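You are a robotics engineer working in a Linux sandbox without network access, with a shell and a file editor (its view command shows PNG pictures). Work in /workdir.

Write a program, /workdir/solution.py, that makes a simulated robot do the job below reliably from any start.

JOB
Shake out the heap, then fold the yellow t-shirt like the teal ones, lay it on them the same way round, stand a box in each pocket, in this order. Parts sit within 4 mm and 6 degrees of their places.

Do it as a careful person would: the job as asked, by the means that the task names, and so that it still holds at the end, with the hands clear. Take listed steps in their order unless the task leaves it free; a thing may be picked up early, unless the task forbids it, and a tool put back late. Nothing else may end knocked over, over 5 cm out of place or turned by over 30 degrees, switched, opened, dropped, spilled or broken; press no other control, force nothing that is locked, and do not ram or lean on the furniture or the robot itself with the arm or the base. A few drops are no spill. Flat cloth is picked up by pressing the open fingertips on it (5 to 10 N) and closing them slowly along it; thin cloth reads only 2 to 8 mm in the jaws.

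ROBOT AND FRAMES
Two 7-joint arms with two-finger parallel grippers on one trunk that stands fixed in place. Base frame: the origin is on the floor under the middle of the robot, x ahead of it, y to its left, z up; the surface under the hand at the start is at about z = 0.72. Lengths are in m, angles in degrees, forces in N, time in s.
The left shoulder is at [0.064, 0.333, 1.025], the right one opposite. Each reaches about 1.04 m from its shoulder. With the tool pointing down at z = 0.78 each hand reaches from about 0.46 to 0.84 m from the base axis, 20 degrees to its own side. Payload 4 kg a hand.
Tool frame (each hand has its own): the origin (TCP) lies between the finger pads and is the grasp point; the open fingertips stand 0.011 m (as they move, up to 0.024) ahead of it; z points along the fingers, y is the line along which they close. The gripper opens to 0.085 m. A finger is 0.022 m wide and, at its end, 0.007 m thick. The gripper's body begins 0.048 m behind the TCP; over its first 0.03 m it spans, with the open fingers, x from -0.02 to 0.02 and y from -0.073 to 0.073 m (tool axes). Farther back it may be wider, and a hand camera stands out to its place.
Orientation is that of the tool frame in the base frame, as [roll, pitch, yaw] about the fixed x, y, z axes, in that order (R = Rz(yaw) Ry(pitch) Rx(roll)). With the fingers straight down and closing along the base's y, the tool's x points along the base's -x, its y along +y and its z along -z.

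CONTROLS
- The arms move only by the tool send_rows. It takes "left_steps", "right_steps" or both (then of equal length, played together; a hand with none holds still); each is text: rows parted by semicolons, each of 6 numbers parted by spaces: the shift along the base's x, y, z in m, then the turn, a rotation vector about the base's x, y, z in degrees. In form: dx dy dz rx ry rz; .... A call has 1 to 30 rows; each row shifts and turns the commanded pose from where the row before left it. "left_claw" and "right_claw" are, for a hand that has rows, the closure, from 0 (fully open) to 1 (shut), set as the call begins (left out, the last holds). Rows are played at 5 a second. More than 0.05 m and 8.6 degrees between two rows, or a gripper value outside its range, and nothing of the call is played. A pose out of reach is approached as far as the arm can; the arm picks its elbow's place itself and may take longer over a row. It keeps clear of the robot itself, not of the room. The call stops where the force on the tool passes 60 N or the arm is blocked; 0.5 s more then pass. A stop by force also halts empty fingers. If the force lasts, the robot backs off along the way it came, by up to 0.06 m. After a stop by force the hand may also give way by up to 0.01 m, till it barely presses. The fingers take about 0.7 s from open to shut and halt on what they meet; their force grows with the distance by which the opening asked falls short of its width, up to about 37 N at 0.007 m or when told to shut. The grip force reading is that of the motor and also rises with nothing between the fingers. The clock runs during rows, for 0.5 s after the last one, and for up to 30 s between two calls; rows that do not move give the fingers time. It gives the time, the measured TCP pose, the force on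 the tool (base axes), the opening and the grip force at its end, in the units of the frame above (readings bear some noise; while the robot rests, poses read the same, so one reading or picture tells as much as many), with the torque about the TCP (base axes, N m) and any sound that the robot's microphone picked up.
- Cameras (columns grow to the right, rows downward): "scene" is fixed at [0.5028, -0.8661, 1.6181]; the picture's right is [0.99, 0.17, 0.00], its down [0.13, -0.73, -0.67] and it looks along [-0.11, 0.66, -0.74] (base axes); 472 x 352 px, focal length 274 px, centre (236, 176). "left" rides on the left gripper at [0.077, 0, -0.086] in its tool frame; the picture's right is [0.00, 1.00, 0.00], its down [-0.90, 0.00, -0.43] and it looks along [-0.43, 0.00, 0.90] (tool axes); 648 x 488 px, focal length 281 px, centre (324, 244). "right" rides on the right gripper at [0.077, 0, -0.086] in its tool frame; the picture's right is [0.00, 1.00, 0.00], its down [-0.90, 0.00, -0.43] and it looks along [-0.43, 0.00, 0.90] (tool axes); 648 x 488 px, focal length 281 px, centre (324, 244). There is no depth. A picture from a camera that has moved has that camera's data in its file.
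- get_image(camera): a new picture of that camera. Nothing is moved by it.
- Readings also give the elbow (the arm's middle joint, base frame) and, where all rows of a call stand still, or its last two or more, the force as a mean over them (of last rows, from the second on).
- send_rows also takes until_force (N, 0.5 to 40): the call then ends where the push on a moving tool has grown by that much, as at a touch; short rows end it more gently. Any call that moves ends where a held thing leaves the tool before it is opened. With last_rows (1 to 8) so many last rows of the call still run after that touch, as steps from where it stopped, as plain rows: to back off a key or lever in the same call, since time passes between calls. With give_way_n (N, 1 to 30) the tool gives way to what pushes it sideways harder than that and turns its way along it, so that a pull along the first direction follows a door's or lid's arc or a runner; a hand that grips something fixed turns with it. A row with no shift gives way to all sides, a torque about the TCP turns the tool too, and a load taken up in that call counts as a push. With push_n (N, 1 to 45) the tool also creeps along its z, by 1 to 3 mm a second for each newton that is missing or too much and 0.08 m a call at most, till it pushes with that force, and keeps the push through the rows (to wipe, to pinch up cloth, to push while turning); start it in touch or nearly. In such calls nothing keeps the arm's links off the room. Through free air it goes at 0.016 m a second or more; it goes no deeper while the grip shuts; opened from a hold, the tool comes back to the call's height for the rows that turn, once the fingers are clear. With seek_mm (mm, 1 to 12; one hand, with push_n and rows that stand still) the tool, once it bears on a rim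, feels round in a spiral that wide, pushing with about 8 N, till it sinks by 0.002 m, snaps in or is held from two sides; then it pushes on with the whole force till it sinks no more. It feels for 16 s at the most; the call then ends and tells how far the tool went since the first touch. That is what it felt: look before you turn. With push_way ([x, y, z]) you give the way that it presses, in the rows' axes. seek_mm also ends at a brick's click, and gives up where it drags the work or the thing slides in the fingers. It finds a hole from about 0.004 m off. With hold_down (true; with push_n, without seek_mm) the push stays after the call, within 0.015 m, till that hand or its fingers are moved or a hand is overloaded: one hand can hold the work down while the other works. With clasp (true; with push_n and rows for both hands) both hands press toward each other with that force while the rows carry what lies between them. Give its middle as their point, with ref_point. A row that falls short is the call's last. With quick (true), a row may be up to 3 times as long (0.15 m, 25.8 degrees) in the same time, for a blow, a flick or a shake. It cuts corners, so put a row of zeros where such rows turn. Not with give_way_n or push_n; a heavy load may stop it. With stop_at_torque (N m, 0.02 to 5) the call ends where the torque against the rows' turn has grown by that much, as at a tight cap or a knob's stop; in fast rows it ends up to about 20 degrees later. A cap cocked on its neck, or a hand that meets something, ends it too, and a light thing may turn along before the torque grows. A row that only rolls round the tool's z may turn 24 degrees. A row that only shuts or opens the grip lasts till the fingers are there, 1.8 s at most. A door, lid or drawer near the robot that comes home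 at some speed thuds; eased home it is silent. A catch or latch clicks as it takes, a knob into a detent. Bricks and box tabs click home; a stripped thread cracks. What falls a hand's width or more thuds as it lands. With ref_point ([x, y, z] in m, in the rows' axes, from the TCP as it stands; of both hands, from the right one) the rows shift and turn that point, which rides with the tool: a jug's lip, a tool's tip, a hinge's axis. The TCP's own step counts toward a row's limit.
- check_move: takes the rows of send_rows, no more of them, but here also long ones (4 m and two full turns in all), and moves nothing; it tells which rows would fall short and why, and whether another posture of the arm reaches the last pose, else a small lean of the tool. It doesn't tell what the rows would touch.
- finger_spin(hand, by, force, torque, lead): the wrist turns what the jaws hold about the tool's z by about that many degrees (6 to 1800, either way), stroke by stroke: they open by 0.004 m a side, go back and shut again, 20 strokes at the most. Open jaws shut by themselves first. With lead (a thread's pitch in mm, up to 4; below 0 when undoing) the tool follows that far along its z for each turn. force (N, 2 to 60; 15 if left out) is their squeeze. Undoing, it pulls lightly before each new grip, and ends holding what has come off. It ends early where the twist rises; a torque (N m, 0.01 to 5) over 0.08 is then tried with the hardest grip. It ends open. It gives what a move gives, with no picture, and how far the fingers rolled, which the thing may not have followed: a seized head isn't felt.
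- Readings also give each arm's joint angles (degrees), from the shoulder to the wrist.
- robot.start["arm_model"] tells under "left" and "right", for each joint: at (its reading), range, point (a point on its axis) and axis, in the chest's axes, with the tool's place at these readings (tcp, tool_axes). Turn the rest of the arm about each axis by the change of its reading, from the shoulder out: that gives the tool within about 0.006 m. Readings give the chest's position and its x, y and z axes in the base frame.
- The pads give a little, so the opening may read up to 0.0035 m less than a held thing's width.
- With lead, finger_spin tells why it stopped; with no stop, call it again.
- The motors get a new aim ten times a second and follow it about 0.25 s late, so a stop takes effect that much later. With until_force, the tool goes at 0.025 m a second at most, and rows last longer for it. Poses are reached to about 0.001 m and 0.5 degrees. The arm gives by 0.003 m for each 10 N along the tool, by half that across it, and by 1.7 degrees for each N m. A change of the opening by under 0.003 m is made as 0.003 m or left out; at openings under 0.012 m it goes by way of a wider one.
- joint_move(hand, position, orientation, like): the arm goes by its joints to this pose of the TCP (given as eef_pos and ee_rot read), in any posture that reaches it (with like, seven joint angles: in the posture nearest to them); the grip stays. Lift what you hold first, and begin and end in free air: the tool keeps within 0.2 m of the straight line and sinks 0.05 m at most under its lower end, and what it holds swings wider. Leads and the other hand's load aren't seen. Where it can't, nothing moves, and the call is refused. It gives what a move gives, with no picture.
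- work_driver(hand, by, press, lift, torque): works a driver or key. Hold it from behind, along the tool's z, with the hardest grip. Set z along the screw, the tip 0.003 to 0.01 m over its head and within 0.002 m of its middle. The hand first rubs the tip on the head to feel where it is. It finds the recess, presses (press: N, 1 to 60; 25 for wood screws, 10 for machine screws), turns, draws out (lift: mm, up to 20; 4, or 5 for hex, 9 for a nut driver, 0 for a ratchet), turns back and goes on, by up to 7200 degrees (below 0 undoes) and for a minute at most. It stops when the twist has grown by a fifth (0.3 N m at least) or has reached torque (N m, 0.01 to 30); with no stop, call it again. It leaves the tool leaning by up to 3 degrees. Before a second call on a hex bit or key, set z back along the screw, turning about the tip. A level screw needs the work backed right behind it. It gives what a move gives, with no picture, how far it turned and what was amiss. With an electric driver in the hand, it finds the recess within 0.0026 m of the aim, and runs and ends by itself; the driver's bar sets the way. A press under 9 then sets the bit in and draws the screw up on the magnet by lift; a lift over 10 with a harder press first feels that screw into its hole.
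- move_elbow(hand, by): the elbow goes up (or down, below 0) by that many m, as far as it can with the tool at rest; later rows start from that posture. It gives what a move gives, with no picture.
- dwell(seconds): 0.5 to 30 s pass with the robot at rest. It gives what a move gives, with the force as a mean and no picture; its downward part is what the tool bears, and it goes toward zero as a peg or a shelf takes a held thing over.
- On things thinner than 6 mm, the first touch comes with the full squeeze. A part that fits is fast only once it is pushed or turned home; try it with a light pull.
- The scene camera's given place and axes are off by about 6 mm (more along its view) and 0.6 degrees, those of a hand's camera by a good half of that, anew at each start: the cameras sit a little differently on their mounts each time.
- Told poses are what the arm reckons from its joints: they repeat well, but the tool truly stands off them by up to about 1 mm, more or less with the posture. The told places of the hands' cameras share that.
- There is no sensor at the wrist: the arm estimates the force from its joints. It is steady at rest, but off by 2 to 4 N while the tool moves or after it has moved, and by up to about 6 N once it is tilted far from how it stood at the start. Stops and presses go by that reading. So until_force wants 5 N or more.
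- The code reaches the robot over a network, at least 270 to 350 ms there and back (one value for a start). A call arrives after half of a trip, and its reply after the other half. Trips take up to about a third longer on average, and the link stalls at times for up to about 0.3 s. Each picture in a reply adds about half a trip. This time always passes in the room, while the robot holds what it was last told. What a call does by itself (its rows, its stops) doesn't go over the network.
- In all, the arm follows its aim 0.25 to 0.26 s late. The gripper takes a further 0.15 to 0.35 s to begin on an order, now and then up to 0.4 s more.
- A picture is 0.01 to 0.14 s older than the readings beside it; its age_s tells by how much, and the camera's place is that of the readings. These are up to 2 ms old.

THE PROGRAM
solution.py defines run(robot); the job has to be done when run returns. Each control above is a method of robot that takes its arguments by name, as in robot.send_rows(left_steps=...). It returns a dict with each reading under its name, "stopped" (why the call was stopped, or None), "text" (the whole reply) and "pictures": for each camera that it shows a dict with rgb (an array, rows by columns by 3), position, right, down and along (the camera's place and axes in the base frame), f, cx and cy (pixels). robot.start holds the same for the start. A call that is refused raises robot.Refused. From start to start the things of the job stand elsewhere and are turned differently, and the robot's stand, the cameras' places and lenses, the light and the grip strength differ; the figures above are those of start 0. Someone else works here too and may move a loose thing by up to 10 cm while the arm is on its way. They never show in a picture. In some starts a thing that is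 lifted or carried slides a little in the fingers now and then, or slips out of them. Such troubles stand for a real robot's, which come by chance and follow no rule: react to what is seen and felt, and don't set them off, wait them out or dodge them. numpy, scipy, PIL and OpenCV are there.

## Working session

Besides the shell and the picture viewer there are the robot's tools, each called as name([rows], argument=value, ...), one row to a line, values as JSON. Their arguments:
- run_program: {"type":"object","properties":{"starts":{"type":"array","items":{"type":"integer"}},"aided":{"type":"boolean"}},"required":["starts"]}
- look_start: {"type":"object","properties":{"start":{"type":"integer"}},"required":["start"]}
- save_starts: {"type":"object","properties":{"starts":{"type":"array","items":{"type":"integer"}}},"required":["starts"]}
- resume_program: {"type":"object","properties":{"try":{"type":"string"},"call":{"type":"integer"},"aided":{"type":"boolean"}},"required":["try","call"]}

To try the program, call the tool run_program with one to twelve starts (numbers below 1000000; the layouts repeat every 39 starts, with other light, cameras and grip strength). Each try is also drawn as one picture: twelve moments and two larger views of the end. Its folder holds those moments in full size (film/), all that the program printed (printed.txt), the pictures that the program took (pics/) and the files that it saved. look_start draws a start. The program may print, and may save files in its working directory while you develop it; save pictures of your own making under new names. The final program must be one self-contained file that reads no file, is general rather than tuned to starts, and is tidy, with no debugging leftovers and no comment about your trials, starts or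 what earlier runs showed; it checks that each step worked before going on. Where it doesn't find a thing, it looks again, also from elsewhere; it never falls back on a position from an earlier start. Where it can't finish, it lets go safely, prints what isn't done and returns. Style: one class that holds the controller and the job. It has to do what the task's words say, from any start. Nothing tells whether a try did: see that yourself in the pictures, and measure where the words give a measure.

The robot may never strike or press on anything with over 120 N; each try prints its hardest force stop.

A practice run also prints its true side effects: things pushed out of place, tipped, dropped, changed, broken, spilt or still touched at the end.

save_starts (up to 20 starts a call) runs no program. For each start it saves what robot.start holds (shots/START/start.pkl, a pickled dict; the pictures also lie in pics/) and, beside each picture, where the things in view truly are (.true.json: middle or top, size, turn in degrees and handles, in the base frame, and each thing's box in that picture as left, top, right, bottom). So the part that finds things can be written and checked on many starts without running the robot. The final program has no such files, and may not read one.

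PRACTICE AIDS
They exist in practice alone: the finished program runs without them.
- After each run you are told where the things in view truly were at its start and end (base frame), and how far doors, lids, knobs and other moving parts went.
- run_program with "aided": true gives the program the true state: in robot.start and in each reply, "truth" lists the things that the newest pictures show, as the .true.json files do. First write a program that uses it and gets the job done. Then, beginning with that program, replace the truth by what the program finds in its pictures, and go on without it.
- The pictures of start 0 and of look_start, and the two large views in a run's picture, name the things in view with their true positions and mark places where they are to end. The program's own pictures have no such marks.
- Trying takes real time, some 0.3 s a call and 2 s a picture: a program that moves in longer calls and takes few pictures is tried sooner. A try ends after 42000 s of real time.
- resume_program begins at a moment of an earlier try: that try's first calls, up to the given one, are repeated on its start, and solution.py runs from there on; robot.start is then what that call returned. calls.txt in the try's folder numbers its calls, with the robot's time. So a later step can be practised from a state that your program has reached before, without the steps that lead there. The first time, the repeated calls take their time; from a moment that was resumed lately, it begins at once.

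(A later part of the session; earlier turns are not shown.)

```bash
cd /workdir/runs; for s in 0 1 2 3 4 21; do echo "=== $s"; grep -v "press\|pinched\|stretch\|hanging\|calib\|pile \[" 030_start$s/log.txt | cut -c1-210 | sed 's/| [lr] \[.*//' | grep -v "pic right open\|peek"; done
```

```text
=== 0
real 1798847715.8716114
{'turns': 8, 'rounds': 1, 'shoulders': True, 'half': (0.035, 0.014, 0, 0.022, 0.03, 0.008, 0.072), 'lay': (0.045, -0.002, 0.01, 0.013, 30, 0.006, 0)}
  #17 pic left open 0.21 top 0.831 mid [0.706, 0.474, 0.752] size [0.089 0.223] neck [0.731, 0.558, 0.725]
  #19 pic left open 0.21 top 0.831 mid [0.706, 0.474, 0.752] size [0.089 0.223] neck [0.731, 0.558, 0.725]
reset left [ 19.  47. -44. 113.   1.  -2.  26.]
  #22 pic left open 0.21 top 0.831 mid [0.706, 0.474, 0.752] size [0.089 0.223] neck [0.731, 0.558, 0.725]
reset left [-72.  26. -64.  82.  23.  86. -22.]
  #26 pic left open 0.21 top 0.831 mid [0.706, 0.474, 0.752] size [0.089 0.223] neck [0.731, 0.558, 0.725]
  #28 pic left open 0.21 top 0.831 mid [0.706, 0.474, 0.752] size [0.089 0.223] neck [0.731, 0.558, 0.725]
#28 t=73 state [] area=0.028 up=None 
  #38 pic left open 0.34 top 0.771 mid [0.501, 0.141, 0.736] size [0.055 0.37 ] neck [0.417, 0.153, 0.722]
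#38 t=107 state ['drag'] area=0.047 up=None 
  #51 pic left open 0.69 top 0.753 mid [0.484, 0.13, 0.727] size [0.459 0.271] neck [0.483, 0.129, 0.726]
#51 t=142 state ['drag', 'ends'] area=0.101 up=False miss=0.009 skew=0.00 cover=0.725 reach=-0.250 0.226
  #63 pic left open 0.9 top 0.755 mid [0.525, 0.126, 0.725] size [0.357 0.325] neck [0.722, 0.119, 0.722]
#63 t=172 state ['drag', 'ends', 'hem'] area=0.135 up=False neck=0.0010 miss=0.006 skew=0.04 cover=1.000 reach=-0.183 0.196
#63 t=172 flat lack=0.001 bent=-0.001
#63 t=172 v -0.004 0.427 u+ [161, 158, 157, 157, 157, 164, 196, 193, 176] u- [162, 157, 157, 157, 158, 156, 172, 182, 175]
  #73 pic left open 0.71 top 0.759 mid [0.522, 0.106, 0.727] size [0.266 0.424] neck [0.718, 0.133, 0.722]
#73 t=201 v -0.015 0.421 u+ [75, 80, 85, 90, 93, 95, 96, 99, 99, 96] u- [166, 162, 157, 155, 153, 151, 168, 172, 169, 80]
  #83 pic left open 0.54 top 0.76 mid [0.524, 0.112, 0.728] size [0.184 0.417] neck [0.721, 0.123, 0.722]
#83 t=229 v -0.003 0.433 u+ [86, 86, 89, 91, 89, 88, 87, 87, 86, 82] u- [85, 94, 99, 99, 99, 98, 97, 100, 99, 88]
#87 t=243 half 
  #88 pic left open 0.27 top 0.763 mid [0.403, 0.103, 0.733] size [0.187 0.188] neck [0.337, 0.116, 0.749]
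  #92 pic left open 0.28 top 0.763 mid [0.404, 0.099, 0.734] size [0.187 0.188] neck [0.305, 0.107, 0.727]
#92 t=251 v -0.007 0.205 u+ [84, 82, 81, 79, 72] u- [109, 111, 114, 119, 119]
#92 t=251 tips [-0.007 -0.001]
  #96 pic left open 0.28 top 0.763 mid [0.404, 0.1, 0.734] size [0.187 0.188] neck [0.304, 0.107, 0.728]
#96 t=262 v -0.007 0.205 u+ [84, 82, 81, 79, 72] u- [109, 111, 114, 119, 119]
#96 t=262 tips [-0.007 -0.005]
  #100 pic left open 0.28 top 0.764 mid [0.404, 0.099, 0.733] size [0.19  0.184] neck [0.3, 0.107, 0.728]
#100 t=274 v -0.007 0.205 u+ [85, 82, 81, 79, 72] u- [109, 111, 114, 119, 119]
#100 t=274 tips [-0.007 -0.007]
#100 t=274 packet [0.395 0.101 0.73 ] 178 L=0.215 W=0.199 filled=0.92 print=0.133
#102 t=279 spin [-1.9, 0.1, 7.6]
  #106 pic left open 0.28 top 0.763 mid [0.417, 0.005, 0.733] size [0.187 0.192] neck [0.521, 0.009, 0.728]
#106 t=291 packet [0.425 0.003 0.73 ] 3 L=0.215 W=0.200 filled=0.92 print=0.130
  #113 pic scene open 0.12 top 1.015 mid [0.397, -0.325, 0.911] size [0.163 0.079] neck [0.42, -0.333, 0.992]
  #115 pic left open 0.24 top 0.845 mid [0.5, -0.323, 0.788] size [0.179 0.157] neck [0.572, -0.329, 0.826] [[0.577, -0.416, 0.8], [0.565, -0.237, 0.815], [0.409, -0.222, 0.783], [0.415, -0.414, 0.788]]
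  #117 pic left open 0.25 top 0.808 mid [0.502, -0.322, 0.778] size [0.18  0.168] neck [0.58, -0.329, 0.79] [[0.584, -0.42, 0.768], [0.578, -0.24, 0.772], [0.411, -0.221, 0.783], [0.418, -0.415, 0.777]]
#118 t=316 laid 
  #119 pic left open 0.26 top 0.807 mid [0.505, -0.322, 0.778] size [0.171 0.172] neck [0.584, -0.329, 0.788] [[0.592, -0.414, 0.773], [0.585, -0.243, 0.779], [0.415, -0.218, 0.774], [0.427, -0.424, 0.774]]
  #125 pic left open 0.27 top 0.807 mid [0.505, -0.322, 0.779] size [0.177 0.194] neck [0.601, -0.325, 0.769] [[0.609, -0.412, 0.797], [0.606, -0.235, 0.771], [0.413, -0.22, 0.782], [0.417, -0.415, 0.777]]
#126 t=339 end
real 1798850692.6741278
=== 1
real 1798847733.0914183
{'turns': 8, 'rounds': 1, 'shoulders': True, 'half': (0.026, 0.01, 0, 0.017, 0.04, 0.004, 0.066), 'lay': (0.045, -0.002, 0.01, 0.013, 30, 0.006, 0.032)}
  #17 pic left open 0.21 top 0.831 mid [0.837, 0.527, 0.752] size [0.09  0.224] neck [0.868, 0.608, 0.725]
  #19 pic left open 0.21 top 0.831 mid [0.837, 0.527, 0.752] size [0.09  0.224] neck [0.868, 0.608, 0.725]
  #21 pic left open 0.21 top 0.831 mid [0.837, 0.527, 0.752] size [0.09  0.224] neck [0.868, 0.608, 0.725]
  #24 pic left open 0.21 top 0.831 mid [0.837, 0.527, 0.752] size [0.09  0.224] neck [0.868, 0.608, 0.725]
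  #26 pic left open 0.21 top 0.831 mid [0.837, 0.527, 0.752] size [0.09  0.224] neck [0.868, 0.608, 0.725]
#26 t=67 state [] area=0.029 up=None 
  #36 pic left open 0.43 top 0.758 mid [0.559, 0.172, 0.731] size [0.035 0.421] neck [0.636, 0.189, 0.729]
#36 t=97 state ['drag'] area=0.061 up=None 
  #49 pic left open 0.71 top 0.751 mid [0.57, 0.18, 0.727] size [0.233 0.315] neck [0.699, 0.17, 0.722]
#49 t=136 state ['drag', 'ends'] area=0.103 up=False neck=0.0014 miss=0.010 skew=0.00 cover=0.746 reach=-0.254 0.244
#57 t=155 drawn 
  #61 pic left open 0.82 top 0.744 mid [0.673, 0.165, 0.725] size [0.314 0.325] neck [0.828, 0.192, 0.722]
#61 t=163 state ['drag', 'ends', 'shoulders'] area=0.121 up=False neck=0.0011 miss=0.008 skew=0.00 cover=0.849 reach=-0.250 0.235
  #73 pic left open 0.92 top 0.75 mid [0.592, 0.172, 0.725] size [0.362 0.32 ] neck [0.789, 0.166, 0.722]
#73 t=201 state ['drag', 'ends', 'shoulders', 'hem'] area=0.138 up=False neck=0.0010 miss=0.007 skew=0.01 cover=1.000 reach=-0.196 0.215
#73 t=201 flat lack=0.000 bent=-0.000
#73 t=201 v -0.002 0.427 u+ [160, 157, 159, 160, 160, 177, 214, 197, 175] u- [160, 158, 160, 161, 160, 164, 192, 195, 169]
  #83 pic left open 0.72 top 0.751 mid [0.586, 0.149, 0.726] size [0.275 0.416] neck [0.783, 0.175, 0.722]
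#83 t=228 v -0.015 0.420 u+ [74, 82, 87, 92, 95, 97, 98, 100, 101, 94] u- [164, 163, 159, 160, 158, 155, 185, 188, 174, 84]
  #93 pic left open 0.53 top 0.758 mid [0.586, 0.163, 0.728] size [0.175 0.413] neck [0.784, 0.167, 0.722]
#93 t=256 v -0.006 0.430 u+ [86, 89, 92, 93, 94, 92, 91, 89, 88, 85] u- [85, 90, 93, 95, 96, 95, 93, 94, 93, 86]
#101 t=282 half 
  #102 pic left open 0.28 top 0.782 mid [0.473, 0.165, 0.735] size [0.187 0.191] neck [0.376, 0.166, 0.746] [[0.566, 0.077, 0.736], [0.556, 0.264, 0.752], [0.365, 0.26, 0.732], [0.357, 0.071, 0.724]]
  #106 pic left open 0.29 top 0.762 mid [0.475, 0.165, 0.734] size [0.186 0.197] neck [0.375, 0.169, 0.726]
#106 t=291 v -0.001 0.211 u+ [91, 92, 92, 91, 92] u- [97, 101, 100, 100, 100]
#106 t=291 tips [-0.001  0.   ]
  #110 pic left open 0.29 top 0.762 mid [0.475, 0.165, 0.734] size [0.186 0.197] neck [0.375, 0.17, 0.726]
#110 t=302 v -0.001 0.210 u+ [91, 92, 92, 91, 92] u- [97, 101, 100, 99, 99]
#110 t=302 tips [-0.  0.]
  #114 pic left open 0.29 top 0.762 mid [0.475, 0.165, 0.734] size [0.186 0.197] neck [0.374, 0.17, 0.726]
#114 t=314 v -0.003 0.210 u+ [91, 90, 92, 91, 92] u- [97, 103, 100, 100, 101]
#114 t=314 tips [-0. -0.]
#114 t=314 packet [0.464 0.165 0.73 ] -179 L=0.213 W=0.196 filled=0.96 print=0.147
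#116 t=319 spin [-0.8, 0.7, 3.4]
  #120 pic left open 0.29 top 0.762 mid [0.489, 0.049, 0.733] size [0.189 0.204] neck [0.589, 0.046, 0.726]
#120 t=331 packet [0.498 0.045 0.73 ] 4 L=0.211 W=0.198 filled=0.95 print=0.131
  #127 pic scene open 0.11 top 1.026 mid [0.499, -0.274, 0.912] size [0.034 0.196] neck [0.53, -0.28, 1.0]
  #129 pic left open 0.26 top 0.866 mid [0.601, -0.273, 0.788] size [0.183 0.17 ] neck [0.681, -0.278, 0.834] [[0.672, -0.375, 0.811], [0.685, -0.192, 0.821], [0.516, -0.175, 0.774], [0.513, -0.372, 0.795]]
  #131 pic left open 0.24 top 0.823 mid [0.595, -0.272, 0.779] size [0.196 0.15 ] neck [0.635, -0.273, 0.807] [[0.662, -0.377, 0.77], [0.664, -0.181, 0.763], [0.514, -0.176, 0.782], [0.51, -0.371, 0.794]]
#132 t=356 laid 
  #133 pic left open 0.26 top 0.83 mid [0.611, -0.271, 0.778] size [0.188 0.169] neck [0.685, -0.274, 0.806] [[0.685, -0.376, 0.774], [0.695, -0.188, 0.773], [0.527, -0.172, 0.773], [0.524, -0.369, 0.797]]
  #139 pic left open 0.29 top 0.807 mid [0.615, -0.271, 0.778] size [0.184 0.202] neck [0.718, -0.278, 0.782] [[0.719, -0.373, 0.778], [0.73, -0.189, 0.771], [0.529, -0.172, 0.773], [0.526, -0.368, 0.798]]
#140 t=381 end
real 1798851306.5691056
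=== 2
real 1798847736.1506488
{'turns': 8, 'rounds': 1, 'shoulders': False, 'half': (0.035, 0.014, 0, 0.022, 0.03, 0.008, 0.072), 'lay': (0.04, 0.012, 0, 0.013, 30, 0.006, 0.038)}
  #17 pic left open 0.2 top 0.831 mid [0.695, 0.763, 0.752] size [0.09  0.224] neck [0.728, 0.844, 0.725]
  #19 pic left open 0.2 top 0.831 mid [0.695, 0.763, 0.752] size [0.09  0.224] neck [0.728, 0.844, 0.725]
  #21 pic left open 0.2 top 0.831 mid [0.695, 0.763, 0.752] size [0.09  0.224] neck [0.728, 0.844, 0.725]
  #24 pic left open 0.2 top 0.831 mid [0.695, 0.763, 0.752] size [0.09  0.224] neck [0.728, 0.844, 0.725]
  #26 pic left open 0.2 top 0.831 mid [0.695, 0.763, 0.752] size [0.09  0.224] neck [0.728, 0.844, 0.725]
#26 t=65 state [] area=0.029 up=None 
  #36 pic left open 0.36 top 0.779 mid [0.491, 0.338, 0.736] size [0.044 0.416] neck [0.557, 0.393, 0.722]
#36 t=96 state ['drag'] area=0.050 up=None 
  #49 pic left open 0.56 top 0.752 mid [0.508, 0.331, 0.728] size [0.486 0.142] neck [0.42, 0.468, 0.722]
#49 t=133 state ['drag', 'ends'] area=0.080 up=None 
  #62 pic left open 0.55 top 0.761 mid [0.514, 0.361, 0.73] size [0.182 0.316] neck [0.507, 0.393, 0.74]
#62 t=165 state ['drag', 'ends', 'ends'] area=0.080 up=False miss=0.011 skew=0.08 cover=0.570 reach=-0.213 0.214
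  #74 pic left open 0.88 top 0.753 mid [0.527, 0.327, 0.725] size [0.34  0.368] neck [0.721, 0.34, 0.722]
#74 t=197 state ['drag', 'ends', 'ends', 'hem'] area=0.132 up=False neck=0.0034 miss=0.006 skew=0.00 cover=0.964 reach=-0.193 0.217
#74 t=197 flat lack=0.020 bent=0.032
  #86 pic left open 0.83 top 0.75 mid [0.519, 0.326, 0.726] size [0.335 0.32 ] neck [0.716, 0.322, 0.722]
#86 t=233 state ['drag', 'ends', 'ends', 'hem', 'hem'] area=0.126 up=False neck=0.0018 miss=0.009 skew=0.13 cover=0.968 reach=-0.190 0.186
#86 t=233 flat lack=0.030 bent=-0.065
  #96 pic left open 0.37 top 0.767 mid [0.514, 0.325, 0.736] size [0.084 0.405] neck [0.594, 0.343, 0.722]
#96 t=261 state ['drag', 'ends', 'ends', 'hem', 'hem', 'drag'] area=0.053 up=None 
  #109 pic left open 0.41 top 0.757 mid [0.534, 0.304, 0.729] size [0.082 0.404] neck [0.484, 0.417, 0.722]
#109 t=299 state ['drag', 'ends', 'ends', 'hem', 'hem', 'drag', 'ends'] area=0.056 up=None 
FAILED the shirt would not lie flat
#117 t=326 end 
real 1798851296.4680793
=== 3
real 1798847715.5801208
{'turns': 8, 'rounds': 1, 'shoulders': False, 'half': (0.026, 0.01, 0, 0.017, 0.04, 0.004, 0.066), 'lay': (0.045, -0.002, 0.01, 0.013, 30, 0.006, 0)}
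  #17 pic left open 0.21 top 0.831 mid [0.764, 0.536, 0.752] size [0.089 0.224] neck [0.788, 0.62, 0.725]
  #19 pic left open 0.21 top 0.831 mid [0.764, 0.536, 0.752] size [0.089 0.224] neck [0.788, 0.62, 0.725]
  #21 pic left open 0.21 top 0.831 mid [0.764, 0.536, 0.752] size [0.089 0.224] neck [0.788, 0.62, 0.725]
  #24 pic left open 0.21 top 0.831 mid [0.764, 0.536, 0.752] size [0.089 0.224] neck [0.788, 0.62, 0.725]
  #26 pic left open 0.21 top 0.831 mid [0.764, 0.536, 0.752] size [0.089 0.224] neck [0.788, 0.62, 0.725]
#26 t=73 state [] area=0.029 up=None 
  #36 pic left open 0.41 top 0.754 mid [0.486, 0.174, 0.731] size [0.025 0.431] neck [0.565, 0.183, 0.729]
#36 t=108 state ['drag'] area=0.058 up=None 
  #49 pic left open 0.71 top 0.748 mid [0.515, 0.195, 0.726] size [0.503 0.248] neck [0.642, 0.196, 0.722]
#49 t=144 state ['drag', 'ends'] area=0.104 up=False neck=0.0016 miss=0.010 skew=0.00 cover=0.747 reach=-0.257 0.249
  #61 pic left open 0.91 top 0.749 mid [0.535, 0.158, 0.724] size [0.375 0.361] neck [0.731, 0.162, 0.722]
#61 t=175 state ['drag', 'ends', 'hem'] area=0.138 up=False neck=0.0015 miss=0.015 skew=0.01 cover=0.999 reach=-0.195 0.204
#61 t=175 flat lack=-0.001 bent=-0.020
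#61 t=175 v -0.002 0.430 u+ [149, 159, 162, 163, 164, 173, 209, 207, 182] u- [156, 154, 156, 157, 158, 160, 184, 188, 166]
  #71 pic left open 0.7 top 0.756 mid [0.537, 0.136, 0.726] size [0.269 0.422] neck [0.732, 0.177, 0.722]
#71 t=202 v -0.007 0.430 u+ [91, 92, 95, 96, 96, 98, 99, 101, 100, 99] u- [156, 152, 152, 150, 151, 149, 172, 180, 166, 82]
  #81 pic left open 0.54 top 0.756 mid [0.542, 0.146, 0.727] size [0.177 0.417] neck [0.739, 0.163, 0.722]
#81 t=234 v 0.000 0.438 u+ [96, 96, 96, 94, 89, 88, 87, 86, 84, 82] u- [87, 89, 92, 95, 97, 98, 98, 101, 100, 94]
#89 t=260 half 
  #90 pic left open 0.27 top 0.783 mid [0.424, 0.143, 0.733] size [0.195 0.188] neck [0.341, 0.163, 0.767] [[0.525, 0.051, 0.728], [0.51, 0.245, 0.736], [0.322, 0.235, 0.732], [0.332, 0.038, 0.722]]
  #94 pic left open 0.29 top 0.754 mid [0.414, 0.149, 0.733] size [0.193 0.195] neck [0.308, 0.155, 0.727]
#94 t=268 v -0.023 0.206 u+ [88, 90, 95, 99, 101] u- [95, 110, 102, 97, 91]
#94 t=268 tips [-0.023 -0.013]
#94 t=268 packet [0.406 0.149 0.73 ] -173 L=0.216 W=0.201 filled=0.94 print=0.150
reset left [-14.  48. -66. 112.  53.  58.  42.]
#97 t=279 spin [2.7, 2.7, 8.0]
  #101 pic left open 0.28 top 0.753 mid [0.431, 0.057, 0.732] size [0.194 0.193] neck [0.536, 0.031, 0.727]
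#101 t=288 packet [0.437 0.056 0.73 ] -2 L=0.223 W=0.199 filled=0.91 print=0.146
  #108 pic scene open 0.12 top 1.02 mid [0.445, -0.278, 0.913] size [0.072 0.184] neck [0.462, -0.296, 0.992]
  #110 pic left open 0.26 top 0.844 mid [0.553, -0.277, 0.786] size [0.18  0.174] neck [0.625, -0.293, 0.821] [[0.626, -0.373, 0.805], [0.632, -0.193, 0.814], [0.459, -0.179, 0.78], [0.463, -0.376, 0.786]]
  #112 pic left open 0.27 top 0.809 mid [0.555, -0.277, 0.777] size [0.189 0.181] neck [0.633, -0.292, 0.787] [[0.634, -0.374, 0.773], [0.641, -0.185, 0.781], [0.46, -0.179, 0.781], [0.465, -0.376, 0.788]]
#113 t=316 laid 
  #114 pic left open 0.27 top 0.807 mid [0.557, -0.276, 0.777] size [0.189 0.182] neck [0.637, -0.292, 0.785] [[0.641, -0.371, 0.779], [0.644, -0.182, 0.776], [0.462, -0.178, 0.784], [0.469, -0.375, 0.791]]
  #120 pic left open 0.29 top 0.804 mid [0.558, -0.276, 0.777] size [0.203 0.184] neck [0.664, -0.289, 0.768] [[0.66, -0.372, 0.783], [0.645, -0.17, 0.771], [0.461, -0.177, 0.778], [0.463, -0.376, 0.783]]
#121 t=340 end
real 1798851065.6364706
=== 4
real 1798847715.851521
{'turns': 8, 'rounds': 1, 'shoulders': True, 'half': (0.035, 0.014, 0, 0.022, 0.03, 0.008, 0.072), 'lay': (0.045, -0.002, 0.01, 0.013, 30, 0.006, 0.032)}
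  #17 pic left open 0.2 top 0.831 mid [0.769, 0.583, 0.752] size [0.09  0.223] neck [0.779, 0.67, 0.725]
  #19 pic left open 0.2 top 0.831 mid [0.769, 0.583, 0.752] size [0.09  0.223] neck [0.779, 0.67, 0.725]
  #21 pic left open 0.2 top 0.831 mid [0.769, 0.583, 0.752] size [0.09  0.223] neck [0.779, 0.67, 0.725]
  #24 pic left open 0.2 top 0.831 mid [0.769, 0.583, 0.752] size [0.09  0.223] neck [0.779, 0.67, 0.725]
  #26 pic left open 0.2 top 0.831 mid [0.769, 0.583, 0.752] size [0.09  0.223] neck [0.779, 0.67, 0.725]
#26 t=66 state [] area=0.028 up=None 
  #36 pic left open 0.43 top 0.756 mid [0.505, 0.197, 0.73] size [0.046 0.405] neck [0.582, 0.214, 0.728]
#36 t=99 state ['drag'] area=0.060 up=None 
  #49 pic left open 0.69 top 0.749 mid [0.522, 0.223, 0.726] size [0.495 0.248] neck [0.651, 0.221, 0.722]
#49 t=133 state ['drag', 'ends'] area=0.101 up=False neck=0.0012 miss=0.009 skew=0.00 cover=0.744 reach=-0.253 0.244
#53 t=148 drawn 
  #57 pic left open 0.94 top 0.74 mid [0.585, 0.219, 0.724] size [0.331 0.32 ] neck [0.772, 0.222, 0.722]
#57 t=155 state ['drag', 'ends', 'shoulders'] area=0.139 up=False neck=0.0014 miss=0.008 skew=0.01 cover=0.986 reach=-0.243 0.238
#57 t=155 flat lack=0.010 bent=0.002
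#57 t=155 v -0.001 0.424 u+ [160, 159, 157, 158, 159, 161, 224, 237, 180] u- [158, 159, 160, 159, 158, 157, 230, 239, 157]
  #67 pic left open 0.73 top 0.744 mid [0.569, 0.195, 0.725] size [0.345 0.416] neck [0.762, 0.241, 0.722]
#67 t=190 v -0.023 0.410 u+ [76, 77, 82, 86, 89, 92, 95, 100, 106] u- [157, 158, 155, 152, 150, 147, 204, 230, 169]
  #77 pic left open 0.56 top 0.757 mid [0.563, 0.206, 0.727] size [0.187 0.412] neck [0.757, 0.234, 0.722]
#77 t=222 v -0.005 0.427 u+ [95, 94, 93, 94, 93, 93, 93, 92, 96] u- [96, 99, 99, 99, 99, 97, 97, 100, 97]
#81 t=237 half 
  #82 pic left open 0.29 top 0.773 mid [0.453, 0.194, 0.734] size [0.201 0.187] neck [0.374, 0.188, 0.757]
  #86 pic left open 0.3 top 0.761 mid [0.454, 0.193, 0.733] size [0.2   0.187] neck [0.348, 0.184, 0.728]
#86 t=245 v -0.003 0.211 u+ [104, 103, 97, 94, 92] u- [95, 115, 113, 108, 106]
#86 t=245 tips [-0.003  0.006]
  #90 pic left open 0.3 top 0.761 mid [0.453, 0.193, 0.733] size [0.2   0.187] neck [0.348, 0.184, 0.728]
#90 t=256 v -0.003 0.211 u+ [104, 103, 97, 94, 92] u- [95, 115, 113, 107, 106]
#90 t=256 tips [-0.003  0.006]
  #94 pic left open 0.3 top 0.76 mid [0.453, 0.193, 0.733] size [0.201 0.187] neck [0.347, 0.185, 0.728]
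#94 t=266 v -0.003 0.211 u+ [103, 103, 97, 94, 91] u- [100, 115, 114, 107, 106]
#94 t=266 tips [-0.003  0.006]
#94 t=266 packet [0.445 0.191 0.73 ] -174 L=0.214 W=0.220 filled=0.90 print=0.146
the shirt is not folded neatly
FAILED the shirt could not be folded and laid neatly
#95 t=271 end
real 1798849966.18697
=== 21
real 1798847714.1230977
{'turns': 8, 'rounds': 1, 'shoulders': True, 'half': (0.026, 0.01, 0, 0.017, 0.04, 0.004, 0.066), 'lay': (0.04, 0.012, 0, 0.013, 30, 0.006, 0.038)}
  #17 pic left open 0.21 top 0.831 mid [0.704, 0.183, 0.752] size [0.09  0.223] neck [0.718, 0.269, 0.725]
  #18 !! ['left hand out of reach, approached as far as the arm can']  [64, 65, -15, 2, 28, 75, 26] [-65, 44, 14, 37, -26, 95, 72]
reset left [ 64.  65. -15.   2.  28.  75.  26.]
  #20 pic left open 0.21 top 0.831 mid [0.704, 0.183, 0.752] size [0.09  0.223] neck [0.718, 0.269, 0.725]
  #22 pic left open 0.21 top 0.831 mid [0.704, 0.183, 0.752] size [0.09  0.223] neck [0.718, 0.269, 0.725]
  #25 pic left open 0.21 top 0.831 mid [0.704, 0.183, 0.752] size [0.09  0.223] neck [0.718, 0.269, 0.725]
  #27 pic left open 0.21 top 0.831 mid [0.704, 0.183, 0.752] size [0.09  0.223] neck [0.718, 0.269, 0.725]
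#27 t=67 state [] area=0.028 up=None 
  #37 pic left open 0.37 top 0.767 mid [0.494, -0.114, 0.732] size [0.41  0.062] neck [0.472, -0.113, 0.746]
#37 t=100 state ['drag'] area=0.052 up=None 
  #50 pic left open 0.76 top 0.753 mid [0.473, -0.117, 0.727] size [0.472 0.283] neck [0.615, -0.121, 0.722]
#50 t=139 state ['drag', 'ends'] area=0.111 up=False neck=0.0012 miss=0.008 skew=0.01 cover=0.805 reach=-0.252 0.239
#54 t=154 drawn 
  #58 pic left open 0.95 top 0.739 mid [0.532, -0.115, 0.724] size [0.482 0.322] neck [0.723, -0.112, 0.722]
#58 t=162 state ['drag', 'ends', 'shoulders'] area=0.141 up=False neck=0.0010 miss=0.009 skew=0.00 cover=0.995 reach=-0.243 0.236
#58 t=162 flat lack=0.006 bent=0.008
#58 t=162 v -0.001 0.426 u+ [158, 158, 157, 157, 157, 158, 227, 219, 165] u- [159, 159, 160, 160, 160, 160, 225, 245, 186]
reset right [-80.  30. -74.  82.  27.  80.   8.]
  #69 pic left open 0.73 top 0.758 mid [0.529, -0.141, 0.725] size [0.316 0.438] neck [0.724, -0.104, 0.722]
#69 t=198 v -0.006 0.423 u+ [77, 80, 83, 87, 89, 90, 92, 92, 86] u- [159, 159, 158, 156, 154, 153, 218, 237, 179]
  #79 pic left open 0.52 top 0.766 mid [0.527, -0.125, 0.729] size [0.147 0.435] neck [0.723, -0.115, 0.722]
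#79 t=233 v -0.001 0.425 u+ [95, 95, 96, 96, 96, 95, 93, 91, 82] u- [84, 77, 85, 87, 89, 89, 90, 93, 92]
#87 t=258 half 
  #88 pic left open 0.26 top 0.766 mid [0.41, -0.133, 0.733] size [0.186 0.202] neck [0.341, -0.113, 0.747]
  #92 pic left open 0.29 top 0.757 mid [0.415, -0.132, 0.733] size [0.186 0.202] neck [0.304, -0.119, 0.728]
#92 t=267 v -0.008 0.210 u+ [74, 80, 82, 79, 77] u- [113, 113, 112, 112, 110]
#92 t=267 tips [-0.002 -0.008]
  #97 pic left open 0.29 top 0.757 mid [0.415, -0.132, 0.733] size [0.186 0.203] neck [0.304, -0.119, 0.728]
#97 t=283 v -0.009 0.208 u+ [74, 80, 82, 79, 76] u- [112, 113, 112, 112, 110]
#97 t=283 tips [-0.003 -0.009]
  #102 pic left open 0.28 top 0.757 mid [0.414, -0.133, 0.733] size [0.186 0.202] neck [0.303, -0.119, 0.725]
#102 t=299 v -0.010 0.208 u+ [74, 80, 82, 79, 77] u- [111, 114, 112, 112, 110]
#102 t=299 tips [-0.006 -0.01 ]
#102 t=299 packet [ 0.404 -0.136  0.73 ] 179 L=0.216 W=0.202 filled=0.91 print=0.159
#104 t=307 spin [0.9, -1.7, 5.9]
  #106 !! [] stopped in row 3 (right hand): the held thing left the tool; the commanded pose is now the [50, 9, 53, 95, -7, 80, 10] [67, 42, 58, 111, -45, 54, -44]
  #109 pic left open 0.28 top 0.757 mid [0.413, -0.13, 0.733] size [0.194 0.177] neck [0.523, -0.132, 0.725]
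#109 t=320 packet [ 0.424 -0.13   0.73 ] 8 L=0.217 W=0.199 filled=0.91 print=0.140
  #116 pic scene open 0.11 top 1.007 mid [0.397, -0.557, 0.878] size [0.11 0.19] neck [0.425, -0.594, 0.978]
  #118 pic left open 0.27 top 0.849 mid [0.475, -0.558, 0.785] size [0.189 0.202] neck [0.577, -0.593, 0.825] [[0.572, -0.487, 0.803], [0.387, -0.446, 0.746], [0.408, -0.647, 0.769], [0.561, -0.671, 0.821]]
  #120 pic left open 0.24 top 0.813 mid [0.469, -0.558, 0.777] size [0.179 0.202] neck [0.548, -0.594, 0.794] [[0.56, -0.487, 0.768], [0.386, -0.446, 0.746], [0.408, -0.647, 0.769], [0.549, -0.669, 0.771]]
#121 t=351 laid 
  #122 pic left open 0.28 top 0.811 mid [0.482, -0.556, 0.776] size [0.193 0.203] neck [0.586, -0.593, 0.787] [[0.581, -0.481, 0.779], [0.392, -0.444, 0.745], [0.409, -0.646, 0.773], [0.573, -0.67, 0.781]]
  #128 pic left open 0.32 top 0.804 mid [0.486, -0.556, 0.776] size [0.242 0.203] neck [0.606, -0.597, 0.767] [[0.625, -0.508, 0.78], [0.392, -0.444, 0.745], [0.409, -0.646, 0.773], [0.599, -0.667, 0.78]]
the shirt does not lie neatly on the pile
FAILED the shirt could not be folded and laid neatly
#129 t=372 end
real 1798851206.2722523
```

```bash
cd /workdir/dev; cat seq.py fv.py off.py ed.py; ls /workdir/runs/030_start0 /workdir/runs/030_start0/pics | head -80
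```

```text
from off import *
# seq.py run starts [first] [count] [res] [cam]
n=sys.argv[1]; S=sys.argv[2].split(','); k0=int(sys.argv[3]) if len(sys.argv)>3 else 1; k=int(sys.argv[4]) if len(sys.argv)>4 else 9
res=float(sys.argv[5]) if len(sys.argv)>5 else 0.003; cam=sys.argv[6] if len(sys.argv)>6 else 'left'
J=mod('a_core.py').Job(NS(start={})); ims=[]
for s in S:
    t=tray(int(s)); r=[]
    fs=sorted(glob.glob(f'../runs/{n}_start{s}/pics/*{cam}.png'))
    for f in (fs[k0:k0+k] if k0>=0 else fs[k0:][:k]):
        p=pic(J,f); sh=J.patch(p,J.is_yellow,np.array([t[0]+0.05,t[1]+0.5,0.722]),0.7)
        c=sh.centre if sh and (sh.area<0.055) else [t[0]+0.05,t[1]+0.44,0.722]
        im,px=canvas(J,p,c,0.31,res); cv2.putText(im,s+' #'+f.split('/')[-1][:3],(2,12),0,0.45,(0,0,200),1); r.append(im)
    ims+=r+[r[0]*0]*(k-len(r))
grid(ims,k)
from off import *
import re
# fv.py run starts [which round: 0 first, -1 last] : flat, side1, side2, packet, spun, on pile (top), side view
J=mod('a_core.py').Job(NS(start={})); ims=[]; n=int(sys.argv[4]) if len(sys.argv)>4 else 260; which=int(sys.argv[3]) if len(sys.argv)>3 else 0
for s in sys.argv[2].split(','):
    run=f'{sys.argv[1]}_start{s}'; S=shots(run); t=tray(int(s)); L=open(f'../runs/{run}/log.txt').read().split('\n'); r=[]
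    near=lambda k,c='':S[min((q for q in S if c in S[q]),key=lambda q:abs(q-k))]
    st=[i for i,l in enumerate(L) if 'flat lack' in l and ' u+ ' in L[i+1]] or [0]; i0=st[which]; L=L[i0:min([i for i,l in enumerate(L) if i>i0 and ' state ' in l]+[len(L)])]
    ks=sorted({int(l.split()[0][1:]) for l in L if ' u+ ' in l or ' packet ' in l})[:5]
    for k in ks:
        p=pic(J,near(k,'left')); sh=J.patch(p,J.is_yellow,np.array([t[0]+0.05,t[1]+0.45,0.722]),0.7); h=.26 if sh.area>.055 else .16
        r.append(cv2.resize(canvas(J,p,sh.centre,h,h/n)[0],(n,n),interpolation=cv2.INTER_AREA))
    r+=[np.zeros((n,n,3),'u1')]*(5-len(r))
    for k in [int(l.split()[0][1:]) for l in L if 'on pile' in l][:1]:
        r.append(cv2.resize(canvas(J,pic(J,near(k,'right')),[t[0]+.057,t[1],.78],.16,.001)[0],(n,n),interpolation=cv2.INTER_AREA))
        p=pic(J,near(k+2,'left')); c=J.project(p,np.array([t[0]+.057,t[1],.78])); r.append(cv2.resize(cv2.getRectSubPix(p.rgb[:,:,::-1].copy(),(250,250),(float(c[0]),float(c[1]))),(n,n),interpolation=cv2.INTER_AREA))
    r[0]=r[0].copy(); cv2.putText(r[0],s,(2,12),0,.45,(0,0,200),1); ims+=r+[r[0]*0]*(7-len(r))
grid(ims,7)
import sys,types,json,glob,cv2,numpy as np
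from types import SimpleNamespace as NS
def mod(*parts):
    m=types.ModuleType('m'); exec(compile(''.join(open('/workdir/dev/src/'+p).read() for p in parts),'src','exec'),m.__dict__); return m
def pic(J,f):
    p=NS(**json.load(open(f[:-4]+'.json'))); p.rgb=cv2.imread(f)[:,:,::-1].copy(); return J.balanced(p)
def things(s): return json.load(open(f'/workdir/shots/{s%39}/pics/000_scene.true.json'))['things']
def tray(s): return np.array([t for t in things(s) if t['name']=='prize tray'][0]['centre'])
def canvas(J,p,c,half=0.3,res=0.002):
    pts,col=J.top_view(p,np.array(c,float),half,res); im=np.clip(col*200,0,255).astype('u1')[::-1,::-1,::-1].copy(); n=im.shape[0]
    return im,lambda q:(int(round(n-1-(q[1]-c[1]+half)/res)),int(round(n-1-(q[0]-c[0]+half)/res)))
def grid(ims,k):
    z=ims[0]*0; ims=ims+[z]*(-len(ims)%k); cv2.imwrite('/workdir/dev/a.png',np.vstack([np.hstack(ims[i:i+k]) for i in range(0,len(ims),k)]))
def shots(run):
    """call number -> picture file"""
    d=f'/workdir/runs/{run}'; fs=[f for f in sorted(glob.glob(d+'/pics/*.png'),key=lambda f:int(f.split('/')[-1].split('_')[0])) if not f.split('/')[-1].startswith('000')]
    ns=[int(l.split()[0]) for l in open(d+'/calls.txt') if 'get_image' in l]
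    return dict(zip(ns[-len(fs):],fs))
def sub(p,a,b):
    s=open(p).read(); assert s.count(a)==1,(p,a,s.count(a)); open(p,'w').write(s.replace(a,b))
def between(p,a,b,new):
    s=open(p).read(); i=s.index(a); j=s.index(b,i) if b else len(s); open(p,'w').write(s[:i]+new+s[j:])
A,B,C,D,ZD=('/workdir/dev/src/'+n for n in ('a_core.py','b_cloth.py','c_see.py','d_boxes.py','z_dev.py'))
/workdir/runs/030_start0:
calls.txt
film
film.png
log.txt
pics
printed.txt
solution.py

/workdir/runs/030_start0/pics:
000_left.json
000_left.png
000_right.json
000_right.png
000_scene.json
000_scene.png
006_right.json
006_right.png
009_right.json
009_right.png
011_right.json
011_right.png
014_right.json
014_right.png
016_right.json
016_right.png
019_right.json
019_right.png
023_left.json
023_left.png
025_left.json
025_left.png
029_left.json
029_left.png
035_left.json
035_left.png
037_left.json
037_left.png
052_left.json
052_left.png
069_left.json
069_left.png
084_left.json
084_left.png
096_left.json
096_left.png
108_left.json
108_left.png
114_left.json
114_left.png
119_left.json
119_left.png
123_left.json
123_left.png
128_left.json
128_left.png
135_left.json
135_left.png
137_right.json
137_right.png
143_scene.json
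143_scene.png
145_left.json
145_left.png
147_left.json
147_left.png
149_left.json
149_left.png
154_right.json
154_right.png
156_left.json
156_left.png
```

```bash
cd /workdir/runs; for s in 8 6 32 11 14 24; do echo "=== $s"; grep -v "press\|pinched\|stretch\|hanging\|calib\|pile \[0\|^real\|reset" 030_start$s/log.txt | sed 's/| [lr] \[.*//' | grep -v "pic \|peek" | cut -c1-200; done; grep -h "on pile" 030_start*/log.txt
```

```text
=== 8
{'turns': 8, 'rounds': 1, 'shoulders': False, 'half': (0.035, 0.014, 0, 0.022, 0.03, 0.008, 0.072), 'lay': (0.045, -0.002, 0.01, 0.013, 30, 0.006, 0)}
#4 t=17 pile [ 0.518 -0.274  0.766] 0.0 0.212 0.176
#28 t=76 state [] area=0.028 up=None 
#38 t=110 state ['drag'] area=0.056 up=None 
#51 t=145 state ['drag', 'ends'] area=0.110 up=False neck=0.0011 miss=0.006 skew=0.01 cover=0.798 reach=-0.245 0.250
#63 t=181 state ['drag', 'ends', 'hem'] area=0.134 up=False neck=0.0020 miss=0.002 skew=0.00 cover=0.978 reach=-0.200 0.198
#63 t=181 flat lack=0.015 bent=-0.005
#63 t=181 v -0.007 0.414 u+ [159, 159, 161, 161, 161, 176, 199, 193, 163] u- [162, 160, 160, 160, 160, 196, 197, 198, 152]
#73 t=211 v -0.021 0.412 u+ [76, 79, 84, 87, 89, 91, 93, 93, 95] u- [160, 158, 158, 156, 156, 182, 196, 196, 168]
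#83 t=237 v -0.007 0.429 u+ [88, 88, 90, 90, 90, 89, 89, 89, 88, 85] u- [90, 92, 94, 96, 97, 95, 96, 98, 89, 72]
#87 t=251 half 
#92 t=259 v 0.003 0.209 u+ [87, 88, 89, 87] u- [96, 101, 101, 99]
#92 t=259 tips [0.008 0.004]
#96 t=270 v -0.007 0.208 u+ [87, 88, 89, 88, 88] u- [94, 101, 102, 100, 99]
#96 t=270 tips [-0.007  0.003]
#100 t=281 v -0.016 0.204 u+ [85, 87, 89, 90, 90] u- [97, 101, 103, 99, 95]
#100 t=281 tips [-0.016 -0.002]
#100 t=281 packet [0.402 0.16  0.73 ] -175 L=0.217 W=0.193 filled=0.92 print=0.126
#102 t=288 spin [0.1, -1.5, 12.2]
  #104 !! [] stopped in row 3 (left hand): the held thing left the tool; the commanded pose is now the  [39, 34, 4, 100, -2, 45, -89] [2, 14, -8, 82, 3, 80, -10]
#107 t=299 packet [0.433 0.056 0.73 ] -8 L=0.213 W=0.184 filled=0.92 print=0.121
#109 t=301 pile [ 0.517 -0.278  0.766] 0.1 0.214 0.176
#119 t=324 laid 
#124 t=334 on pile [-11.  -1.  13.  -5.] turn -5 L=0.214 W=0.188 filled=0.91
#127 t=348 end
=== 6
{'turns': 8, 'rounds': 1, 'shoulders': False, 'half': (0.026, 0.01, 0, 0.017, 0.04, 0.004, 0.066), 'lay': (0.045, -0.002, 0.01, 0.013, 30, 0.006, 0.032)}
#4 t=17 pile [ 0.463 -0.375  0.766] 0.4 0.213 0.174
#27 t=68 state [] area=0.029 up=None 
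#37 t=101 state ['drag'] area=0.063 up=None 
#50 t=137 state ['drag', 'ends'] area=0.108 up=False neck=0.0013 miss=0.010 skew=0.00 cover=0.794 reach=-0.250 0.246
#62 t=168 state ['drag', 'ends', 'hem'] area=0.138 up=False neck=0.0012 miss=0.005 skew=0.01 cover=0.999 reach=-0.191 0.211
#62 t=168 flat lack=-0.000 bent=0.003
#62 t=168 v -0.002 0.429 u+ [157, 159, 159, 159, 159, 170, 209, 197, 171] u- [162, 158, 160, 160, 160, 166, 190, 192, 172]
#72 t=195 v -0.013 0.424 u+ [81, 87, 91, 93, 95, 95, 97, 97, 97, 91] u- [168, 162, 160, 160, 160, 158, 190, 192, 177, 90]
#82 t=228 v -0.007 0.431 u+ [88, 89, 91, 90, 90, 89, 88, 88, 85, 79] u- [83, 88, 92, 94, 97, 97, 98, 102, 103, 98]
#86 t=241 half 
#92 t=253 v -0.008 0.204 u+ [87, 87, 88, 86, 83] u- [114, 114, 111, 109, 106]
#92 t=253 tips [-0.008 -0.008]
#96 t=264 v -0.008 0.204 u+ [87, 87, 88, 86, 83] u- [114, 114, 111, 109, 106]
#96 t=264 tips [-0.008 -0.008]
#100 t=275 v -0.010 0.204 u+ [87, 87, 88, 86, 83] u- [114, 114, 111, 109, 106]
#100 t=275 tips [-0.01  -0.008]
#100 t=275 packet [0.343 0.064 0.73 ] 180 L=0.214 W=0.202 filled=0.96 print=0.151
#102 t=281 spin [1.0, -1.0, 7.4]
  #104 !! [] stopped in row 3 (left hand): the held thing left the tool; the commanded pose is now the  [7, 56, -71, 100, 58, 69, 40] [-19, 16, -18, 79, 5, 87, 2]
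#107 t=293 packet [ 0.376 -0.001  0.73 ] 0 L=0.212 W=0.206 filled=0.94 print=0.129
#109 t=295 pile [ 0.466 -0.378  0.766] 0.9 0.215 0.176
#119 t=323 laid 
#124 t=333 on pile [-3. -5.  6. 10.] turn 6 L=0.214 W=0.203 filled=0.94
#127 t=344 end
=== 32
{'turns': 8, 'rounds': 1, 'shoulders': True, 'half': (0.035, 0.014, 0, 0.022, 0.03, 0.008, 0.072), 'lay': (0.04, 0.012, 0, 0.013, 30, 0.006, 0.038)}
#4 t=17 pile [ 0.615 -0.183  0.766] 0.0 0.214 0.182
#26 t=65 state [] area=0.029 up=None 
#36 t=95 state ['drag'] area=0.057 up=None 
#49 t=132 state ['drag', 'ends'] area=0.091 up=False miss=0.014 skew=0.03 cover=0.663 reach=-0.244 0.245
#61 t=170 state ['drag', 'ends', 'hem'] area=0.134 up=False neck=0.0028 miss=0.006 skew=0.00 cover=0.985 reach=-0.195 0.209
#61 t=170 flat lack=0.014 bent=0.009
#61 t=170 v -0.003 0.419 u+ [157, 158, 158, 158, 157, 175, 206, 189, 159] u- [160, 161, 161, 160, 160, 189, 193, 192, 163]
#71 t=203 v -0.034 0.407 u+ [79, 84, 88, 90, 93, 97, 100, 106, 109, 107] u- [157, 161, 159, 156, 156, 152, 191, 187, 177, 100]
#81 t=229 v -0.010 0.429 u+ [90, 93, 94, 93, 91, 89, 87, 87, 87, 86] u- [89, 94, 97, 99, 98, 95, 94, 94, 95, 92]
#85 t=244 half 
#90 t=251 v -0.001 0.215 u+ [87, 91, 92, 90, 87] u- [100, 102, 120, 126, 103]
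#90 t=251 tips [-0.    -0.001]
#95 t=266 v -0.001 0.215 u+ [88, 92, 92, 90, 87] u- [100, 101, 120, 125, 103]
#95 t=266 tips [-0.001 -0.001]
#99 t=278 v -0.002 0.215 u+ [88, 92, 92, 90, 87] u- [100, 101, 120, 127, 103]
#99 t=278 tips [-0.002 -0.   ]
#99 t=278 packet [0.46  0.201 0.73 ] -175 L=0.216 W=0.224 filled=0.85 print=0.138
the shirt is not folded neatly
FAILED the shirt could not be folded and laid neatly
#100 t=282 end
=== 11
{'turns': 8, 'rounds': 1, 'shoulders': True, 'half': (0.026, 0.01, 0, 0.017, 0.04, 0.004, 0.066), 'lay': (0.045, -0.002, 0.01, 0.013, 30, 0.006, 0)}
#4 t=17 pile [ 0.662 -0.228  0.766] 0.4 0.216 0.180
#26 t=67 state [] area=0.029 up=None 
#36 t=97 state ['drag'] area=0.045 up=None 
#49 t=132 state ['drag', 'ends'] area=0.072 up=None 
#62 t=170 state ['drag', 'ends', 'ends'] area=0.075 up=False miss=0.018 skew=0.14 cover=0.557 reach=-0.186 0.210
#74 t=202 state ['drag', 'ends', 'ends', 'hem'] area=0.135 up=False neck=0.0019 miss=0.008 skew=0.02 cover=0.986 reach=-0.188 0.202
#74 t=202 flat lack=0.007 bent=0.046
#74 t=202 v -0.005 0.428 u+ [153, 153, 153, 152, 150, 151, 188, 184, 172] u- [156, 160, 165, 165, 166, 172, 198, 203, 176]
#84 t=233 v -0.018 0.403 u+ [75, 77, 75, 77, 87, 93, 100, 110, 115] u- [178, 176, 174, 171, 165, 160, 190, 195, 175]
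#94 t=262 v -0.012 0.422 u+ [110, 113, 107, 94, 92, 92, 92, 94, 95] u- [83, 87, 91, 92, 93, 93, 90, 91, 90]
the fingers did not catch the cloth
  #106 !! [] stopped in row 12 (right hand): the held thing left the tool; the commanded pose is now th [-15, 77, -27, 32, 2, 70, -105] [18, 53, -8, 44, -6, 76, -70]
FAILED the shirt could not be folded and laid neatly
#108 t=291 end 
=== 14
{'turns': 8, 'rounds': 1, 'shoulders': False, 'half': (0.035, 0.014, 0, 0.022, 0.03, 0.008, 0.072), 'lay': (0.045, -0.002, 0.01, 0.013, 30, 0.006, 0.032)}
#4 t=16 pile [ 0.57  -0.328  0.766] 0.0 0.212 0.172
#26 t=63 state [] area=0.028 up=None 
#36 t=92 state ['drag'] area=0.052 up=None 
#49 t=126 state ['drag', 'ends'] area=0.109 up=False neck=0.0012 miss=0.007 skew=0.00 cover=0.788 reach=-0.253 0.248
#61 t=162 state ['drag', 'ends', 'hem'] area=0.135 up=False neck=0.0009 miss=0.004 skew=0.03 cover=0.986 reach=-0.195 0.204
#61 t=162 flat lack=0.009 bent=-0.010
#61 t=162 v -0.009 0.418 u+ [163, 159, 160, 161, 160, 177, 206, 195, 169] u- [161, 158, 158, 158, 157, 183, 189, 190, 161]
#71 t=188 v -0.012 0.411 u+ [78, 83, 88, 91, 94, 95, 96, 99, 99] u- [163, 159, 157, 156, 155, 186, 189, 186, 151]
#81 t=217 v -0.020 0.420 u+ [94, 98, 97, 96, 95, 92, 88, 87, 88, 83] u- [83, 89, 93, 95, 98, 96, 97, 100, 100, 93]
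#85 t=230 half 
#90 t=239 v -0.023 0.194 u+ [88, 87, 82, 77, 73] u- [109, 114, 117, 117, 118]
#90 t=239 tips [-0.019 -0.023]
#90 t=239 packet [0.41  0.091 0.73 ] -180 L=0.212 W=0.202 filled=0.94 print=0.144
#92 t=244 spin [1.4, 1.1, 6.7]
  #94 !! [] stopped in row 3 (left hand): the held thing left the tool; the commanded pose is now the  [13, 49, -48, 88, 40, 61, 64] [-1, 16, -1, 80, 0, 77, 0]
#97 t=258 packet [0.446 0.005 0.73 ] 2 L=0.208 W=0.204 filled=0.94 print=0.133
#99 t=259 pile [ 0.566 -0.325  0.766] 0.2 0.212 0.174
#109 t=286 laid 
#114 t=297 on pile [ -5. -24.   7.   1.] turn -1 L=0.194 W=0.198 filled=0.96
the shirt does not lie neatly on the pile
FAILED the shirt could not be folded and laid neatly
#117 t=310 end
=== 24
{'turns': 8, 'rounds': 1, 'shoulders': False, 'half': (0.026, 0.01, 0, 0.017, 0.04, 0.004, 0.066), 'lay': (0.04, 0.012, 0, 0.013, 30, 0.006, 0.038)}
#4 t=17 pile [ 0.616 -0.375  0.766] 0.8 0.213 0.176
#26 t=61 state [] area=0.029 up=None 
#36 t=91 state ['drag'] area=0.059 up=None 
#49 t=124 state ['drag', 'ends'] area=0.100 up=False neck=0.0010 miss=0.010 skew=0.01 cover=0.715 reach=-0.251 0.249
#61 t=160 state ['drag', 'ends', 'hem'] area=0.137 up=False neck=0.0009 miss=0.005 skew=0.01 cover=0.998 reach=-0.187 0.198
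#61 t=160 flat lack=-0.000 bent=-0.000
#61 t=160 v -0.003 0.428 u+ [158, 160, 159, 161, 161, 165, 197, 189, 166] u- [163, 160, 159, 160, 160, 161, 184, 186, 163]
#71 t=188 v -0.014 0.420 u+ [72, 77, 80, 85, 86, 89, 93, 95, 97] u- [163, 161, 159, 158, 157, 156, 182, 184, 165]
#81 t=216 v -0.013 0.430 u+ [89, 90, 90, 90, 88, 87, 87, 86, 86, 84] u- [89, 94, 97, 100, 99, 100, 99, 100, 100, 94]
#89 t=237 half 
#94 t=246 v 0.001 0.214 u+ [90, 93, 91, 88, 81] u- [115, 113, 112, 110, 105]
#94 t=246 tips [0.004 0.004]
#98 t=257 v -0.000 0.214 u+ [92, 94, 92, 88, 82] u- [114, 113, 112, 110, 105]
#98 t=257 tips [-0.     0.004]
#102 t=268 v -0.010 0.206 u+ [93, 96, 94, 89, 83] u- [117, 115, 113, 110, 103]
#102 t=268 tips [-0.01  -0.006]
#102 t=268 packet [0.46  0.048 0.73 ] -174 L=0.215 W=0.212 filled=0.92 print=0.138
the shirt is not folded neatly
FAILED the shirt could not be folded and laid neatly
#103 t=272 end
#123 t=326 on pile [-16.  -2.  12.  -3.] turn 1 L=0.208 W=0.199 filled=0.94
#137 t=367 on pile [  3. -16.  14.  -0.] turn 1 L=0.211 W=0.204 filled=0.92
#114 t=297 on pile [ -5. -24.   7.   1.] turn -1 L=0.194 W=0.198 filled=0.96
#126 t=361 on pile [-6. 24. 31.  1.] turn -11 L=0.240 W=0.207 filled=0.84
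#118 t=326 on pile [-11.  -7.   9.   5.] turn 1 L=0.206 W=0.205 filled=0.94
#124 t=333 on pile [-3. -5.  6. 10.] turn 6 L=0.214 W=0.203 filled=0.94
#124 t=334 on pile [-11.  -1.  13.  -5.] turn -5 L=0.214 W=0.188 filled=0.91
```

```bash
cd /workdir/dev; python3 fv.py 030 0,1,3,4,21 0 270
```

```text
(no output)
```

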